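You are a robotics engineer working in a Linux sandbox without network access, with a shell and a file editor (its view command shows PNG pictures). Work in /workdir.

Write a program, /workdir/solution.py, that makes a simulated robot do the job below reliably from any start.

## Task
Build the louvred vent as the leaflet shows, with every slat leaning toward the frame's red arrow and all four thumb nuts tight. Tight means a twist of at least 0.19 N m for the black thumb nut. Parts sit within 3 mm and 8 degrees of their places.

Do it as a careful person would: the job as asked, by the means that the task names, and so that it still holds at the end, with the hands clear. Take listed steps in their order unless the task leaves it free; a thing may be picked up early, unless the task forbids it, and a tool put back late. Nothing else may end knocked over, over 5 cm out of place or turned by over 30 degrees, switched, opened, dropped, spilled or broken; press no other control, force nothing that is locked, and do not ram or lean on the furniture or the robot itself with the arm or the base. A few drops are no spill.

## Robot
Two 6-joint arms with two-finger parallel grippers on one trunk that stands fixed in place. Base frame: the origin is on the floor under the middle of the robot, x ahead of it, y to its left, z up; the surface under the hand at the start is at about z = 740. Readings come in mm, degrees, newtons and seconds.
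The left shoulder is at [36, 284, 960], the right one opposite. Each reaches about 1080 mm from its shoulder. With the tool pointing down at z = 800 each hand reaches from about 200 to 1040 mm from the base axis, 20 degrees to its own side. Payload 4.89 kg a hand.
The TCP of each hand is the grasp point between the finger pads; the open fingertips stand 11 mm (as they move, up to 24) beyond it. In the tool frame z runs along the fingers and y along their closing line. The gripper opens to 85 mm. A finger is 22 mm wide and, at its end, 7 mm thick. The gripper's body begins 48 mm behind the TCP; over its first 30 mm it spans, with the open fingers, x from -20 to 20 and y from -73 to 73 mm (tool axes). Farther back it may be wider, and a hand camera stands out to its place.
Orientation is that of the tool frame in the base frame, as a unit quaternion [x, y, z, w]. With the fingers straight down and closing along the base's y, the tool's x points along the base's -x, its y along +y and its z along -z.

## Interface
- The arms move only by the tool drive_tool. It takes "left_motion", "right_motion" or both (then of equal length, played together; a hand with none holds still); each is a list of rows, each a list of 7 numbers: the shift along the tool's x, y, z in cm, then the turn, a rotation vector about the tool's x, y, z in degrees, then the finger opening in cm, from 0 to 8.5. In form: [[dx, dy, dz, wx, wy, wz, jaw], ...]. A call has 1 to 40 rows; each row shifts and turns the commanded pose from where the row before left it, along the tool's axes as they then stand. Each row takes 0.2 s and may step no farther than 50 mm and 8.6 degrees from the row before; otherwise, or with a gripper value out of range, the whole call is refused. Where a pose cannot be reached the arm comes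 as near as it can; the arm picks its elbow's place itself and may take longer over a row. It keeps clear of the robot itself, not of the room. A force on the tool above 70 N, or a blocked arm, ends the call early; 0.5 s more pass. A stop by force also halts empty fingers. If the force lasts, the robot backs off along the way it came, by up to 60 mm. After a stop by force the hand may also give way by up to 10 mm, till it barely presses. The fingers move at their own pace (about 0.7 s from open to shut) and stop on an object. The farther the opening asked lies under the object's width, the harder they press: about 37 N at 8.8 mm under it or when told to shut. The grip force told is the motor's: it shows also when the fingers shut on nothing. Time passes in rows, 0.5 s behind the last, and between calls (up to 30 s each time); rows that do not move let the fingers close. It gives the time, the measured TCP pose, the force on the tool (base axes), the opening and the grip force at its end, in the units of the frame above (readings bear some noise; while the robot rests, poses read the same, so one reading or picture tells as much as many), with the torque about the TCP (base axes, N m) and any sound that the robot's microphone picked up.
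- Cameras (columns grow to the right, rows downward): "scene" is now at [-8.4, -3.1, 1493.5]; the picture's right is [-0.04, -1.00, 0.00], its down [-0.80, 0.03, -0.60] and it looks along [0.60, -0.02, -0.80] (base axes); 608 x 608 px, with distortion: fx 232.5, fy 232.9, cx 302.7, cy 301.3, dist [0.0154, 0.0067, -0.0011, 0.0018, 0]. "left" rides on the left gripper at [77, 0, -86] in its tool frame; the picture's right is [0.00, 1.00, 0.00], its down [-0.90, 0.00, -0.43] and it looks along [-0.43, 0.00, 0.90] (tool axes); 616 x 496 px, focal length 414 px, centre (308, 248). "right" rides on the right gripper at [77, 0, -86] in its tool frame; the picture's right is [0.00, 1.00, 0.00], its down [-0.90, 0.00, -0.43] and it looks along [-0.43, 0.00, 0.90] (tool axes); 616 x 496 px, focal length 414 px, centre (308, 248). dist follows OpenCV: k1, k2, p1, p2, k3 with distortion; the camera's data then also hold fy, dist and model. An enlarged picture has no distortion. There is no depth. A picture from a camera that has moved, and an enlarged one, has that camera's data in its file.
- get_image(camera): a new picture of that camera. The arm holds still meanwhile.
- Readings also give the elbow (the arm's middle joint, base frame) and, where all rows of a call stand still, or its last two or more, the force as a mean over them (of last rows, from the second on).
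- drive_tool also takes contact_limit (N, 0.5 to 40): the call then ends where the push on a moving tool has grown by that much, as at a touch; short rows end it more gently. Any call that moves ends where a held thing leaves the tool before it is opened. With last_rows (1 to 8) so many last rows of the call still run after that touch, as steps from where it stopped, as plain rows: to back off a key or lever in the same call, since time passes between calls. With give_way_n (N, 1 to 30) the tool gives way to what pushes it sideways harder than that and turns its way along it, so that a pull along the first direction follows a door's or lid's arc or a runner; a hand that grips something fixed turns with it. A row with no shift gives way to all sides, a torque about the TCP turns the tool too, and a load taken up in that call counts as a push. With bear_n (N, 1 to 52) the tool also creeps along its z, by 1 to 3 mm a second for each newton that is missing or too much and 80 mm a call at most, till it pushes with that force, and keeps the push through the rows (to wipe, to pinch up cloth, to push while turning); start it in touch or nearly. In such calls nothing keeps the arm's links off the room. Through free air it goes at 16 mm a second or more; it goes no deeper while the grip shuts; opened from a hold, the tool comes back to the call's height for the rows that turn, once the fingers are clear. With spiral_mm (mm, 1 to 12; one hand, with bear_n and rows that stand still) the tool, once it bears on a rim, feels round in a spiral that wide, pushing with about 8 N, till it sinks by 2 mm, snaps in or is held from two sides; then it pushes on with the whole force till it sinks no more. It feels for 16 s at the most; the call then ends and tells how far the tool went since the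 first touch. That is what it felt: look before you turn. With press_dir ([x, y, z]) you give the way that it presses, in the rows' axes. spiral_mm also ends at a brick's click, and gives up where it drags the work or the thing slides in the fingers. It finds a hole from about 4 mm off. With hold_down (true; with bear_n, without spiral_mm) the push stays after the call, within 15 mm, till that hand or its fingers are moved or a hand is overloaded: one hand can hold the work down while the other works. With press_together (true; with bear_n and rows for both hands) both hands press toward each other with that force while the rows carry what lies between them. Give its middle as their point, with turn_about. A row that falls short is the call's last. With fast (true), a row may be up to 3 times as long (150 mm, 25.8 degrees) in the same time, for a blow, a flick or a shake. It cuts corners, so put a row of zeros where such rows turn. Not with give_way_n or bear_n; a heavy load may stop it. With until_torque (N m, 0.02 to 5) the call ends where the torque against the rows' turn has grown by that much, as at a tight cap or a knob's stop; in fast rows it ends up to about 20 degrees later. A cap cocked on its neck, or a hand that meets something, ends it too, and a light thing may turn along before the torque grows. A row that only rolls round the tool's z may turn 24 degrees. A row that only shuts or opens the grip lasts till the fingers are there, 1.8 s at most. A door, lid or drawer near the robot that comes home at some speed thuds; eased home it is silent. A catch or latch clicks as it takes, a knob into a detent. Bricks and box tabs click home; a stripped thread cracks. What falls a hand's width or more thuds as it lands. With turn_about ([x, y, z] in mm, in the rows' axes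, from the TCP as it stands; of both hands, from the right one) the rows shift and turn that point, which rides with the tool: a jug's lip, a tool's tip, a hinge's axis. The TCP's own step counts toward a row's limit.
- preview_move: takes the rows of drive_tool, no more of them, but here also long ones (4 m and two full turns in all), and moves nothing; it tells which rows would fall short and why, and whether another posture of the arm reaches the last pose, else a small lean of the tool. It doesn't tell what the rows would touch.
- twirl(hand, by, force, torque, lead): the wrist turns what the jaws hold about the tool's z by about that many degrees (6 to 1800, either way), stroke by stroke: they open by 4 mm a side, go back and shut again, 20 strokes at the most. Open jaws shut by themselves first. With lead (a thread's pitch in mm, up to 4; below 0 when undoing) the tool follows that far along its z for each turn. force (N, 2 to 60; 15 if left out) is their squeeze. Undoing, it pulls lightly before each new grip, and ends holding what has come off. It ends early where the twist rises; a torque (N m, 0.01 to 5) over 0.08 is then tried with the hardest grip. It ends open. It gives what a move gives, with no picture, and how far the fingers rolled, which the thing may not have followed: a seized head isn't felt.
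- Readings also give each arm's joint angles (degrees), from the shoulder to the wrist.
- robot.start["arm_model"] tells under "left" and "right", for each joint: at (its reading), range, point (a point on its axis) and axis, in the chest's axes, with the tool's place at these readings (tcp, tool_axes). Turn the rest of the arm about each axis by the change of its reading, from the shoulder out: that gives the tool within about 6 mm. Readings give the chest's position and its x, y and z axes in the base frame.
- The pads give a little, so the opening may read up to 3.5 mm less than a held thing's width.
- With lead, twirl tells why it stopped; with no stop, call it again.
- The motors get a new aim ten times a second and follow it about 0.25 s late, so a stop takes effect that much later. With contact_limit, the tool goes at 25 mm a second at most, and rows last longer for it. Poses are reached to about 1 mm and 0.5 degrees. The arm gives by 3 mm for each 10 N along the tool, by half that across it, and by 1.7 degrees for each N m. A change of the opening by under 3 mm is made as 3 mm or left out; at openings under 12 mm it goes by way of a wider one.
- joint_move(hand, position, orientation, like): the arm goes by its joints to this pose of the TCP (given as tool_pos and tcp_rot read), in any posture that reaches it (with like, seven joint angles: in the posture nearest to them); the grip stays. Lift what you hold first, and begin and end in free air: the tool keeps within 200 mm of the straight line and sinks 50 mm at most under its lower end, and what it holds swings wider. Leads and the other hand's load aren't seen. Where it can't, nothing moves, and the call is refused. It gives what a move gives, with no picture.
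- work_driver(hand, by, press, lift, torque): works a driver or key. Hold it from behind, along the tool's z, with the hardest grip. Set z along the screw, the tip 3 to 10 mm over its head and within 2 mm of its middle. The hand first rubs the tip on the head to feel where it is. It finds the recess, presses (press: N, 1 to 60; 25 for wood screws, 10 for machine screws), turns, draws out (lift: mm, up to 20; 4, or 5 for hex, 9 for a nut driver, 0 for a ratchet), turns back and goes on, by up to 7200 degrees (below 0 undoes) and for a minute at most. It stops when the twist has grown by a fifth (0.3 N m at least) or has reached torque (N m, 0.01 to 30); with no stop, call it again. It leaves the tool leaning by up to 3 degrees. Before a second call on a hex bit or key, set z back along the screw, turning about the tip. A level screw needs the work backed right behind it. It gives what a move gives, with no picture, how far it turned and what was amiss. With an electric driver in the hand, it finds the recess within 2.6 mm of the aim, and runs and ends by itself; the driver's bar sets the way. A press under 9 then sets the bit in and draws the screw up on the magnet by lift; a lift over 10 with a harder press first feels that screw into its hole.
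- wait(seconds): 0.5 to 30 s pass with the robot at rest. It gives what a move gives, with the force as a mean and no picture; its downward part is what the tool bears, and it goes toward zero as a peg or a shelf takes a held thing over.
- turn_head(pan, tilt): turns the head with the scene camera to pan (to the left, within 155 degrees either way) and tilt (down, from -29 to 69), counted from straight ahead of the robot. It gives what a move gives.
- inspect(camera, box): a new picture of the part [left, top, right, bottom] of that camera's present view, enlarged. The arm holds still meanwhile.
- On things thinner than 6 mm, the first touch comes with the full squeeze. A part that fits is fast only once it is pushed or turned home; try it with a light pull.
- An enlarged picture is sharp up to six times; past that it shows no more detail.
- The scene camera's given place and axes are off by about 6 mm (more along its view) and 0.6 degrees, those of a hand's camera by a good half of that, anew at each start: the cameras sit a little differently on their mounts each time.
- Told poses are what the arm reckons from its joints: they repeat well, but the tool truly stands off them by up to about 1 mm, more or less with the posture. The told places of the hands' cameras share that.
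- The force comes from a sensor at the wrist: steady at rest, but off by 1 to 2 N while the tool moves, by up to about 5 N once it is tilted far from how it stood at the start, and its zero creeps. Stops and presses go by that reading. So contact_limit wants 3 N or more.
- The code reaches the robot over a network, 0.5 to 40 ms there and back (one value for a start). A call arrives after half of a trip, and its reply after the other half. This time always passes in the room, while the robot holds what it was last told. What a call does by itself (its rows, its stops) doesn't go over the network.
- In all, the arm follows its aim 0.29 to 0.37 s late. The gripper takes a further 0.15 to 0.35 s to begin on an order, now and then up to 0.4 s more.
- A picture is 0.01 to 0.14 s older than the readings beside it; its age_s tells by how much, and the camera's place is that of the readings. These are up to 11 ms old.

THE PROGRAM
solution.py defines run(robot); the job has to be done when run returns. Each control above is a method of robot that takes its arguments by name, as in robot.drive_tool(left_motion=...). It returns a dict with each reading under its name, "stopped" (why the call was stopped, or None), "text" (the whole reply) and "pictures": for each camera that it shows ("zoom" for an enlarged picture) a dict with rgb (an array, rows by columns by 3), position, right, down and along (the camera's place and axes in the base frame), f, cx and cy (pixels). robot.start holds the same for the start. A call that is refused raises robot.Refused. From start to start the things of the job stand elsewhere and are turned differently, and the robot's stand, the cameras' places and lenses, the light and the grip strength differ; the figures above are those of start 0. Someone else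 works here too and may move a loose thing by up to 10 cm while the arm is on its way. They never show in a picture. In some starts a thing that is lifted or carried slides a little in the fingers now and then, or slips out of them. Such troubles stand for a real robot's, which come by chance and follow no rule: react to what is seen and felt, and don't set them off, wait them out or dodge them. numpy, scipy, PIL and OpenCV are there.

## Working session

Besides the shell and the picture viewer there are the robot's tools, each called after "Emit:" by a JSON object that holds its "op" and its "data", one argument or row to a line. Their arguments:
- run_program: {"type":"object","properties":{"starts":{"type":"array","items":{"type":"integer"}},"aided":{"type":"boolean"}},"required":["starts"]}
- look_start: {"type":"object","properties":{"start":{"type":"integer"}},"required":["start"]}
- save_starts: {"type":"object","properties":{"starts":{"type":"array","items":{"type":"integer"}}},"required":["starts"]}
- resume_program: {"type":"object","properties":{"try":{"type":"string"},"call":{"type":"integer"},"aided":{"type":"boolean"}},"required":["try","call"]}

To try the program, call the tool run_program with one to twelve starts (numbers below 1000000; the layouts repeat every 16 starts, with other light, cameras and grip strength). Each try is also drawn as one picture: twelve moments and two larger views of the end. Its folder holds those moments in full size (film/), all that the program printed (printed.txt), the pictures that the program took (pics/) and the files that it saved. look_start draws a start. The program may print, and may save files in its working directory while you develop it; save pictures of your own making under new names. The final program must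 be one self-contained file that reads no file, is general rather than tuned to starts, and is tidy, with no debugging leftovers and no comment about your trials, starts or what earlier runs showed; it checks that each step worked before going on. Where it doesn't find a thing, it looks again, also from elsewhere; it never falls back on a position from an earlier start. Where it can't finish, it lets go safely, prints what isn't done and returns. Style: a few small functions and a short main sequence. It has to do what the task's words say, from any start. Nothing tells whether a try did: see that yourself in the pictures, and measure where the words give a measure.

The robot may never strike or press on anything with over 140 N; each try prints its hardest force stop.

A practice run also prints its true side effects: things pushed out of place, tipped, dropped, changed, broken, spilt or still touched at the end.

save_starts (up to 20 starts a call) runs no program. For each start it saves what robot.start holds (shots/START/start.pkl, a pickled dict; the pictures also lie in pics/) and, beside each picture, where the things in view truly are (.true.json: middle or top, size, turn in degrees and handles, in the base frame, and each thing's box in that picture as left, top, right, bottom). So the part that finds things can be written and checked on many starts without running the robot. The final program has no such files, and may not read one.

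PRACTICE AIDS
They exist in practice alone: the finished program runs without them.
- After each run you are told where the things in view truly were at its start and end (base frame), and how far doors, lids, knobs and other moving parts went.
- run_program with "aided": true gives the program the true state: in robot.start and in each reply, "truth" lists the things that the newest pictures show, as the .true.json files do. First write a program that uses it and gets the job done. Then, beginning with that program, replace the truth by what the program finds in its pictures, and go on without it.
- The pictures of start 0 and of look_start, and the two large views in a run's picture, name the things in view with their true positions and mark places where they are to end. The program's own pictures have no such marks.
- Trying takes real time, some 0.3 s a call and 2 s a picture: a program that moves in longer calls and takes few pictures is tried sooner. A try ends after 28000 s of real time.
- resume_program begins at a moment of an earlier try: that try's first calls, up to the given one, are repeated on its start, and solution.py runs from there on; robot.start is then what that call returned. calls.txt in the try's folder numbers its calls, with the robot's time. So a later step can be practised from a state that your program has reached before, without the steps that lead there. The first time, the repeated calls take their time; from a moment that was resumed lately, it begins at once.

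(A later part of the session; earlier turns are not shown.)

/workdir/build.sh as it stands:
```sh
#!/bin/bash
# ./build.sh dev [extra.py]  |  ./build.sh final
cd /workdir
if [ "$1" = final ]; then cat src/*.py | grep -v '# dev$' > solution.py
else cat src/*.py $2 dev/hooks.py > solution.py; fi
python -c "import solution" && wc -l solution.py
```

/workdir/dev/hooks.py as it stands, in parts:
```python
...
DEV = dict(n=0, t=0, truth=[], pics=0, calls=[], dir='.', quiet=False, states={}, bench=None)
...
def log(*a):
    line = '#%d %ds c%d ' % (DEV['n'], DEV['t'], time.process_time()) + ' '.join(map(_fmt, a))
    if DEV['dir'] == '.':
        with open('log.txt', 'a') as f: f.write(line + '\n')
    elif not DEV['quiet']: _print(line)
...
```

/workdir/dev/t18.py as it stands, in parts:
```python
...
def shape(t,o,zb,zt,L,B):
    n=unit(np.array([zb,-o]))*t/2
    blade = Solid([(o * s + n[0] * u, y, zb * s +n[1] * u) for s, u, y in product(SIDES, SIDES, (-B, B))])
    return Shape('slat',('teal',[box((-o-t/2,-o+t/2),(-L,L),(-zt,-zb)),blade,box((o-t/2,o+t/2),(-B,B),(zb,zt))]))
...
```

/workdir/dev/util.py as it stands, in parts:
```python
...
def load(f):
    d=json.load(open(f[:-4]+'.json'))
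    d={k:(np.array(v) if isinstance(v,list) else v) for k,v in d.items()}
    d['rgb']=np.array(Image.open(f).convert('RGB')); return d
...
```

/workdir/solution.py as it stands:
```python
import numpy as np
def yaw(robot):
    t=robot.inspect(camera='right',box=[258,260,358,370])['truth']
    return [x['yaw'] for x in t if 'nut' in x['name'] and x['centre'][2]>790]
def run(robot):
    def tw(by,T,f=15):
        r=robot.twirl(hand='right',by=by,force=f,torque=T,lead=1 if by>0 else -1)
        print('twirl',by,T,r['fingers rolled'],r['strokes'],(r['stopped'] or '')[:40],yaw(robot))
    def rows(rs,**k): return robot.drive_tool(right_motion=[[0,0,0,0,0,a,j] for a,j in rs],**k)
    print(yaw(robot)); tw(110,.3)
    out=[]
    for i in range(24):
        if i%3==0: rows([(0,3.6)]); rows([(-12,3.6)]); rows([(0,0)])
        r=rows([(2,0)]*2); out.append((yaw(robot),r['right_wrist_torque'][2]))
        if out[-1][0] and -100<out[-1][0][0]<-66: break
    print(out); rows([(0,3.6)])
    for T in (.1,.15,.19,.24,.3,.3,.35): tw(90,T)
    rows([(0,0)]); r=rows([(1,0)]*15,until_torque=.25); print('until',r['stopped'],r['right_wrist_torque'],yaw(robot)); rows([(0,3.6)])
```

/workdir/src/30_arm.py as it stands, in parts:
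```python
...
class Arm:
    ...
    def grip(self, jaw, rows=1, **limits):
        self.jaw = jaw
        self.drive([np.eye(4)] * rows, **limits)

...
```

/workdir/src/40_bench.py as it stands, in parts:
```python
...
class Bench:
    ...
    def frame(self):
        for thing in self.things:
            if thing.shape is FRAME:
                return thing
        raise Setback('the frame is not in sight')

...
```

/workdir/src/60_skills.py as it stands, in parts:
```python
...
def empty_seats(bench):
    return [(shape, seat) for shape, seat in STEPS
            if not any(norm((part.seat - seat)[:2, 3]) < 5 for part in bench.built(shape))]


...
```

```bash
cd /workdir && cat src/20_vision.py src/25_survey.py
```

```text
# ---------------------------------------------------------------- measuring in pictures

class View:
    """A pinhole picture with the camera's pose and the shapes that always block its sight."""

    def __init__(self, rgb, camera, focal, centre, blockers=()):
        self.rgb, self.camera, self.focal, self.centre = rgb.astype('f4'), camera, focal, np.array(centre)
        self.blockers, self.tinted = list(blockers), {}

    def pixels(self, points):
        """Where points given in the camera's axes show."""
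        return points[..., :2] / np.maximum(points[..., 2:], 1) * self.focal + self.centre

    def point(self, pixel, height):
        """The point at a height that shows at a pixel."""
        ray = self.camera[:3, :3] @ [*(pixel - self.centre) / self.focal, 1]
        return self.camera[:3, 3] + ray * (height - self.camera[2, 3]) / ray[2]

    def shows(self, pixels, margin=3):
        return ((pixels > margin) & (pixels < np.array(self.rgb.shape[1::-1]) - margin)).all(-1)

    def sample(self, tint, pixels):
        if tint not in self.tinted:
            self.tinted[tint] = cv2.GaussianBlur(self.rgb @ np.float32(TINTS[tint]), (0, 0), .7)
        return cv2.remap(self.tinted[tint], pixels.astype('f4'), None, cv2.INTER_LINEAR,
                         borderMode=cv2.BORDER_REPLICATE)


def rim(view, solid, seen):
    """Points along a solid's silhouette, closer on its short sides, with their outward directions in the picture."""
    flat = view.pixels(apply(seen, solid.corners))
    order = cv2.convexHull(flat.astype('f4'), returnPoints=False)[:, 0]
    order = np.append(order, order[0])
    sides = np.diff(flat[order], axis=0)
    run = np.append(0, np.cumsum(np.minimum(norm(sides, axis=1), 900) ** .5))
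    at = np.interp(np.arange(.5, run[-1]), run, np.arange(len(run)))
    side, part = at.astype(int), (at % 1)[:, None]
    points = solid.corners[order[side]] * (1 - part) + solid.corners[order[side + 1]] * part
    return points, unit(sides[side, ::-1] * [1, -1])


def may_overlap(view, *pair):
    rays = [pose[:3, 3] - view.camera[:3, 3] for _, pose in pair]
    return norm(unit(rays[0]) - unit(rays[1])) < sum(shape.radius / norm(ray) for (shape, _), ray in zip(pair, rays))


def outline(view, shape, pose, others=()):
    """The visible outline of a shape: for each layer its tint, points and outward directions."""
    seen, layers = inv(view.camera) @ pose, []
    eye = inv(seen)[:3, 3]
    others = [*view.blockers, *(other for other in others if may_overlap(view, (shape, pose), other))]
    for tint, solids in shape.layers:
        points, outward = map(np.vstack, zip(*(rim(view, solid, seen) for solid in solids)))
        ahead = apply(seen, points)
        beside = points + (outward * ahead[:, 2:] * 1.5 / view.focal) @ seen[:2, :3]
        keep = view.shows(view.pixels(ahead)) & (ahead[:, 2] > 20)
        if solids is shape.solids:
            keep[keep] = ~pierced(solids, eye, beside[keep], 9)
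        else:
            keep[keep] = ~pierced(shape.solids, eye, points[keep], .998)
        for other, place in others:
            there = inv(place) @ pose
            keep[keep] = ~pierced(other.solids, apply(there, eye), apply(there, beside[keep]), .99)
        if keep.any():
            layers.append((tint, points[keep], outward[keep]))
    return layers


def edges(view, tint, pixels, outward, reach):
    """How far outward of each pixel the tint falls off, and how sure that edge is (0 to 1)."""
    steps = np.arange(-reach - 2, reach + 2.1)
    spots = pixels[:, None] + steps[:, None] * outward[:, None]
    profiles = np.array([view.sample(mix, spots) for mix in (tint, 'bright')])
    fall, dimming = profiles[..., :-2] - profiles[..., 2:]
    fall = np.hypot(fall, .7 * dimming) if tint == 'metal' else fall
    before, middle, after = fall[:, :-2], fall[:, 1:-1], fall[:, 2:]
    peaks = np.where((middle >= before) & (middle > after), middle, 0).clip(0)
    top = np.arange(len(pixels)), (peaks * np.exp(-.5 * (steps[2:-2] / reach) ** 2)).argmax(1)
    fine = (before - after)[top] / np.minimum(2 * (before - 2 * middle + after)[top], -1e-3)
    return steps[2:-2][top[1]] + fine.clip(-1, 1), peaks[top] ** 2 / (peaks[top] ** 2 + 10 ** 2)


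def solve(marks, poses, spread, values, reach):
    """Moves the values till the outlines lie on the pictures' edges; also gives the share that does.

    marks holds a view and an outline for each pose, in camera axes, that poses(values) gives.
    spread says how far each value may be from zero.
    """
    def project(values):
        return [view.pixels(apply(seen, points))
                for (view, layers), seen in zip(marks, poses(values)) for _, points, _ in layers]

    strands = [(view, tint, outward) for view, layers in marks for tint, _, outward in layers]
    if not strands:
        return values, 0
    normals, pixels = np.vstack([outward for *_, outward in strands]), project(values)
    found = [edges(view, tint, at, outward, reach) for (view, tint, outward), at in zip(strands, pixels)]
    (offset, sure), pixels = map(np.hstack, zip(*found)), np.vstack(pixels)
    slopes = np.array([((np.vstack(project(values + step)) - pixels) * normals).sum(1) / .01
                       for step in .01 * np.eye(len(values))]).T
    stiffness, change = 1 / np.square(spread), np.zeros(len(values))
    for scale in np.geomspace(reach, max(.7, reach / 4), 5):
        weight = sure / (1 + ((offset - slopes @ change) / scale) ** 2) ** 2 / 4
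        change = np.linalg.solve(slopes.T * weight @ slopes + np.diag(stiffness),
                                 slopes.T * weight @ offset - stiffness * values)
    return values + change, np.mean(sure * np.exp(-.5 * (offset - slopes @ change) ** 2 / 1.2 ** 2))


def fit(views, shape, pose, spread, others=(), pivot=None, riders=(), reaches=(8, 4, 2, 2)):
    """The pose near the given one at which a shape best matches the views, and how well (0 to 1).

    spread says how far it may shift along and turn about the axes of the pivot.
    riders are shapes that move with it, each with its pose on it.
    """
    pivot = level(pose) if pivot is None else pivot
    step, rest = np.zeros(6), inv(pivot) @ pose
    pairs = list(product(views, [(shape, np.eye(4)), *riders]))
    cameras = np.array([inv(view.camera) @ pivot for view, _ in pairs])
    seats = np.array([rest @ seat for _, (_, seat) in pairs])
    for reach in reaches:
        marks = [(view, outline(view, kind, pivot @ motion(step) @ rest @ seat,
                                [other for other in others if kind is shape or other[0] is not kind]))
                 for view, (kind, seat) in pairs]
        step, match = solve(marks, lambda x: cameras @ motion(x) @ seats, spread, step, reach)
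    return pivot @ motion(step) @ rest, match


def silhouette(view, solids, pose, corner=(0, 0), size=None, scale=1):
    """The part of a window of the picture that the solids cover."""
    seen, mask = inv(view.camera) @ pose, np.zeros(size or view.rgb.shape[:2], 'u1')
    for solid in solids:
        flat = (view.pixels(apply(seen, solid.corners)) - corner) / scale
        cv2.fillConvexPoly(mask, cv2.convexHull(np.int32(flat * 16)), 1, shift=4)
    return mask


def edge_sources(view, tint, corner, size, scale, within):
    """A window whose sum over an area is the length of that area's border at which the tint falls off."""
    grid = np.arange(size * 2) * scale / 2 - scale / 4
    grid = np.float32(np.dstack(np.meshgrid(grid, grid)) + corner)
    down, right = np.gradient(cv2.resize(cv2.GaussianBlur(view.sample(tint, grid), (0, 0), 1.5), (size, size)))
    gain = 1 / np.sqrt(down ** 2 + right ** 2 + 8 ** 2)
    if within is not None:
        gain *= cv2.remap(within, grid[::2, ::2], None, cv2.INTER_NEAREST)
    return -np.gradient(down * gain, axis=0) - np.gradient(right * gain, axis=1)


def slide(view, shape, poses, margin, within=None):
    """Slides each pose sideways by up to margin mm to where it suits the picture; gives (score, pose) pairs."""
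    middle = apply(inv(view.camera), poses[0][:3, 3])
    zoom = view.focal / middle[2]
    scale = max(1, zoom * shape.radius / 36)
    half, slack = int(1.2 * shape.radius * zoom / scale) + 2, int(margin * zoom / scale) + 1
    centre, size, found = view.pixels(middle), next_fast_len(2 * (half + slack), True), []
    sources = {tint: rfft2(edge_sources(view, tint, centre - (half + slack) * scale, size, scale, within))
               for tint, _ in shape.layers}
    for pose in poses:
        eye, total = apply(inv(pose), view.camera[:3, 3]), 0
        for tint, solids in shape.layers:
            if solids is not shape.solids:
                hidden = pierced(shape.solids, eye, np.array([solid.corners.mean(0) for solid in solids]), .999)
                solids = [solid for solid, gone in zip(solids, hidden) if not gone]
            mask = silhouette(view, solids, pose, centre - half * scale, (size, size), scale).astype('f4')
            along = irfft2(sources[tint] * rfft2(mask).conj(), mask.shape)[:2 * slack + 1, :2 * slack + 1]
            total += (abs(along) if tint == 'metal' else along) - .3 * np.hypot(*np.gradient(mask)).sum()
        _, score, _, peak = cv2.minMaxLoc(total)
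        pixel = view.pixels(apply(inv(view.camera), pose[:3, 3])) + (np.array(peak) - slack) * scale
        found.append((score, shift(*view.point(pixel, pose[2, 3]) - pose[:3, 3]) @ pose))
    return found


# ---------------------------------------------------------------- finding things on the table

WOOD = np.float32([190, 165, 125])


def balanced(rgb):
    """The picture with exposure and colour cast set so that the table has its usual colour."""
    red, green, blue = np.moveaxis(rgb[::4, ::4].astype('f4'), 2, 0)
    wood = (red > 1.2 * blue) & (green > 1.12 * blue) & (red > 70)
    return rgb * (WOOD / np.median(rgb[::4, ::4][wood], 0) if wood.mean() > .05 else 1)


def camera_pose(picture):
    pose = shift(*picture['position'])
    axes = np.transpose([picture['right'], picture['down'], picture['along']])
    pose[:3, :3] = Rotation.from_matrix(axes).as_matrix()
    return pose


def view_of(picture, camera, blockers=()):
    return View(balanced(picture['rgb']), camera, picture['f'], (picture['cx'] - .5, picture['cy'] - .5), blockers)


def top_view(views):
    """Views from one place joined into one that looks straight down, a millimetre to the pixel."""
    eye = views[0].camera[:3, 3]
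    camera, focal = shift(*eye) @ turn(x=180) @ turn(z=90), eye[2] - TABLE
    centre, size = (720 - eye[1], 1200 - eye[0]), (1560, 900)
    total, weight = 0, 1e-20
    for view in views:
        warp = lens(focal, *centre) @ (inv(camera) @ view.camera)[:3, :3] @ inv(lens(view.focal, *view.centre))
        blend = np.outer(*map(np.hanning, view.rgb.shape[:2])) ** 2
        for shape, pose in view.blockers:
            blend *= ~cover(view, shape.solids, pose)
        tile = cv2.warpPerspective(np.dstack([view.rgb * blend[..., None], blend]).astype('f4'), warp, size)
        total, weight = total + tile[..., :3], weight + tile[..., 3:]
    return View(total / weight, camera, focal, centre, views[0].blockers)


def lens(focal, cx, cy):
    return np.array([[focal, 0, cx], [0, focal, cy], [0, 0, 1]])


class Thing:
    """Something on the table. A part that is built in has a seat: its pose on the frame."""

    def __init__(self, shape, pose):
        self.shape, self.pose, self.seat = shape, pose, None
        self.inspected = self.tight = False

    def __getitem__(self, index):
        return (self.shape, self.pose)[index]


def colour_masks(view):
    """The table's pixels and, among them, those of each colour."""
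    red, green, blue = np.moveaxis(cv2.GaussianBlur(view.rgb, (0, 0), 1), 2, 0)
    brown = (blue < .76 * red - 3) & (green > .6 * red)
    contours, _ = cv2.findContours(cv2.erode(np.uint8(brown & (red > 140)), np.ones((5, 5))), cv2.RETR_EXTERNAL,
                                   cv2.CHAIN_APPROX_SIMPLE)
    table = cv2.fillConvexPoly(np.zeros(red.shape, 'u1'), cv2.convexHull(max(contours, key=cv2.contourArea)), 1) > 0
    teal = green + blue > 2.3 * red + 25
    plain, dark = ~teal & ~brown & (red > 0), green < 85
    _, labels, boxes, _ = cv2.connectedComponentsWithStats(np.uint8(green < 105))
    masks = {'table': table, 'speck': (boxes[:, 2:4].max(1) < 10)[labels],
             'teal': teal, 'red': red > green + 70, 'plain': plain, 'dark': plain & dark,
             'white': plain & (blue > 165), 'grey': plain & ~dark & (blue > .87 * red) & (green < 190)}
    return {colour: mask & table for colour, mask in masks.items()}


def guesses(view, shape, rests, ray, margin, within):
    """For each way that a shape may lie, and either way round, its likeliest pose near a line of sight."""
    for rest in rests:
        x, y, _ = ray[0] + (ray[1] - ray[0]) * (rest[2, 3] - ray[0][2]) / (ray[1] - ray[0])[2]
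        span = shape.period if abs(rest[2, 2]) > .9999 else 360
        yaws = np.linspace(0, span, max(1, round(span * min(shape.radius, 150) / 380)), endpoint=False)
        scored = slide(view, shape, [shift(x, y) @ turn(z=yaw) @ rest for yaw in yaws], margin, within)
        winner = best(scored)
        yield winner
        if span == 360:
            yield best([entry for entry in scored if entry[1][:3, 1] @ winner[:3, 1] < 0])


def likeliest(views, shape, fits, others):
    """Of several fits, the one that explains most of the edges in the views; earlier ones are favoured."""
    scored = []
    for rank, (pose, match) in enumerate(fits):
        seen, whole = (sum(len(points) for view in views for _, points, _ in outline(view, shape, pose, hiding))
                       for hiding in (others, ()))
        match *= min(1, 2.5 * seen / (whole + 1))
        scored.append(((match - .3) * seen ** .7 * .97 ** min(rank, 4), (pose, match)))
    return best(scored)


def identify(view, shape, blob, others):
    """The pose at which a shape explains a patch of the view from above, and its match."""
    spots = np.argwhere(blob)[:, ::-1]
    ray = view.camera[:3, 3], view.point(spots[norm(spots - spots.mean(0), axis=1).argmin()], TABLE)
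    spread = {SLAT: (9, 9, .3, 1, 10, 9), FRAME: (30, 30, 9, .6, .6, 9)}.get(shape, (30, 30, .1, .05, .05, 9))
    reaches = (24, 12, 6, 3, 2)[0 if shape.radius > 130 else 2:]
    return likeliest([view], shape, [fit([view], shape, guess, spread, others, reaches=reaches) for guess in guesses(
        view, shape, shape.rests, ray, shape.radius + 5, None if shape is FRAME else grown(blob, 8))], others)


def locate(views, shape, ray, margin, others, known=()):
    """How a part lies near a line of sight, from close views, and its match.

    Odd ways to lie are tried only if the usual ones don't explain the views well.
    """
    def fits(rests, spread, known=()):
        starts = [*known, *guesses(views[0], shape, rests, ray, margin, fresh)]
        found = [fit(views, shape, start, spread, others, reaches=(12, 6, 3, 2)) for start in starts]
        return [(pose, match * (shape.bottom(pose) > TABLE - 3) * all(
            kind is not shape or norm((place - pose)[:3, 3]) > 8 for kind, place in others)) for pose, match in found]

    borders = sum(cv2.morphologyEx(silhouette(views[0], kind.solids, pose), cv2.MORPH_GRADIENT, np.ones((7, 7)))
                  for kind, pose in others)
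    fresh = None if known else np.uint8(borders == 0)
    usual = (5, 5, 4, 3, 10, 5) if shape is SLAT else (5, 5, 4, 1, 1, 5)
    pose, match = likeliest(views, shape, fits(shape.rests, usual, known), others)
    if match < .62:
        odd = [(pose, match - .1) for pose, match in fits(shape.odd_rests, (8, 8, 10, 12, 12, 8))]
        pose, match = likeliest(views, shape, [(pose, match), *odd], others)
    return pose, match


def grown(mask, margin):
    return cv2.dilate(np.uint8(mask), np.ones((2 * margin + 1,) * 2))


def cover(view, solids, pose):
    return grown(silhouette(view, solids, pose), 4) > 0


def unexplained(view, masks, colour, things):
    """The pixels of a colour that the known things don't account for."""
    free = masks[colour].copy()
    for kind, pose in things:
        free &= ~cover(view, kind.holes + kind.pins * (colour != 'speck'), pose) | masks['teal']
        if colour != 'speck' or kind is LEAFLET:
            backdrop = kind in (FRAME, PLATE, GUARD, RACK) and colour in ('dark', 'teal')
            free &= ~cover(view, kind.solids, pose) | backdrop
    return free


def largest_patch(mask):
    _, labels = cv2.connectedComponents(grown(mask, 2))
    return mask & (labels == np.bincount(labels[mask], minlength=1).argmax())


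COUNTS = {LEAFLET: 1, FRAME: 1, GUARD: 1, PLATE: 1, RACK: 1, COMB: 2, SLAT: 8, NUT: 4, SLEEVE: 4}
# What gives a shape away: a colour, the least patch of that (mm2) and the least match of the outline there.
SIGNS = [(LEAFLET, 'white', 30000, .4), (FRAME, 'red', 150, .5), (GUARD, 'grey', 8000, .5), (PLATE, 'white', 8000, .5),
         (RACK, 'white', 2500, .45), (COMB, 'dark', 2200, .45), (SLAT, 'teal', 250, .35), (NUT, 'dark', 250, .45),
         (SLEEVE, 'speck', 15, .58), (SLEEVE, 'plain', 120, .55)]


def search(view, things, shapes=COUNTS):
    """Adds to the things those that the view shows besides them."""
    masks = colour_masks(view)
    for shape, colour, patch, least in SIGNS:
        count = COUNTS[shape] - sum(thing.shape is shape for thing in things)
        if count <= 0 or shape not in shapes:
            continue
        free, found = unexplained(view, masks, colour, things), []
        while (blob := largest_patch(free)).sum() >= patch:
            pose, match = identify(view, shape, blob, things)
            thing = Thing(shape, pose)
            thing.match = match  # dev
            explained = cover(view, shape.solids, pose) & free
            if DEBUG: print('   ', shape.name, blob.sum(), pose[:3, 3], round(match, 2), explained.sum())  # dev
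            if match > least and explained.sum() >= patch:
                found.append((match, thing))
                blob = explained
            free &= ~blob
        things += [thing for _, thing in sorted(found, key=lambda entry: -entry[0])[:count]]
DEBUG = False  # dev
```

```bash
cd /workdir && cat > dev/x2.py <<'E'


# ---- dev: forced drops on the way on starts 200..299 (no tightening there)
import os, re
START = int((re.findall(r'start(\d+)', os.getcwd()) or [0])[-1])
STRESS = 200 <= START < 300
_rng = np.random.default_rng(START + 1000); _dropped = set(); _due = []
_pick = pick
def pick(bench, arm, part, grip, views):
    _pick(bench, arm, part, grip, views)
    step = len(empty_seats(bench)); _due.clear()
    if STRESS and step not in _dropped:
        _dropped.add(step)
        if _rng.random() < (.2 if part.shape is SLAT else .3): _due.append(part)
_drive = Arm.drive
def _drive2(arm, steps, **limits):
    if arm.load in _due and len(steps) > 7 and not limits:
        _due.clear(); row = int(len(steps) * _rng.uniform(.3, 1.1))
        _drive(arm, steps[:row])
        log('FORCED DROP', arm.load.shape.name, row, len(steps), (inv(DEV['bench'].frame.pose) @ arm.pose @ arm.hold)[:3, 3])
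        arm.grip(float(arm.width + 14)); arm.grip(0)
        return 'forced drop'
    return _drive(arm, steps, **limits)
Arm.drive = _drive2
if STRESS: tighten = lambda bench, nut: setattr(nut, 'tight', True)
E
./build.sh dev dev/x2.py; nproc
```

```text
1592 solution.py
2
```

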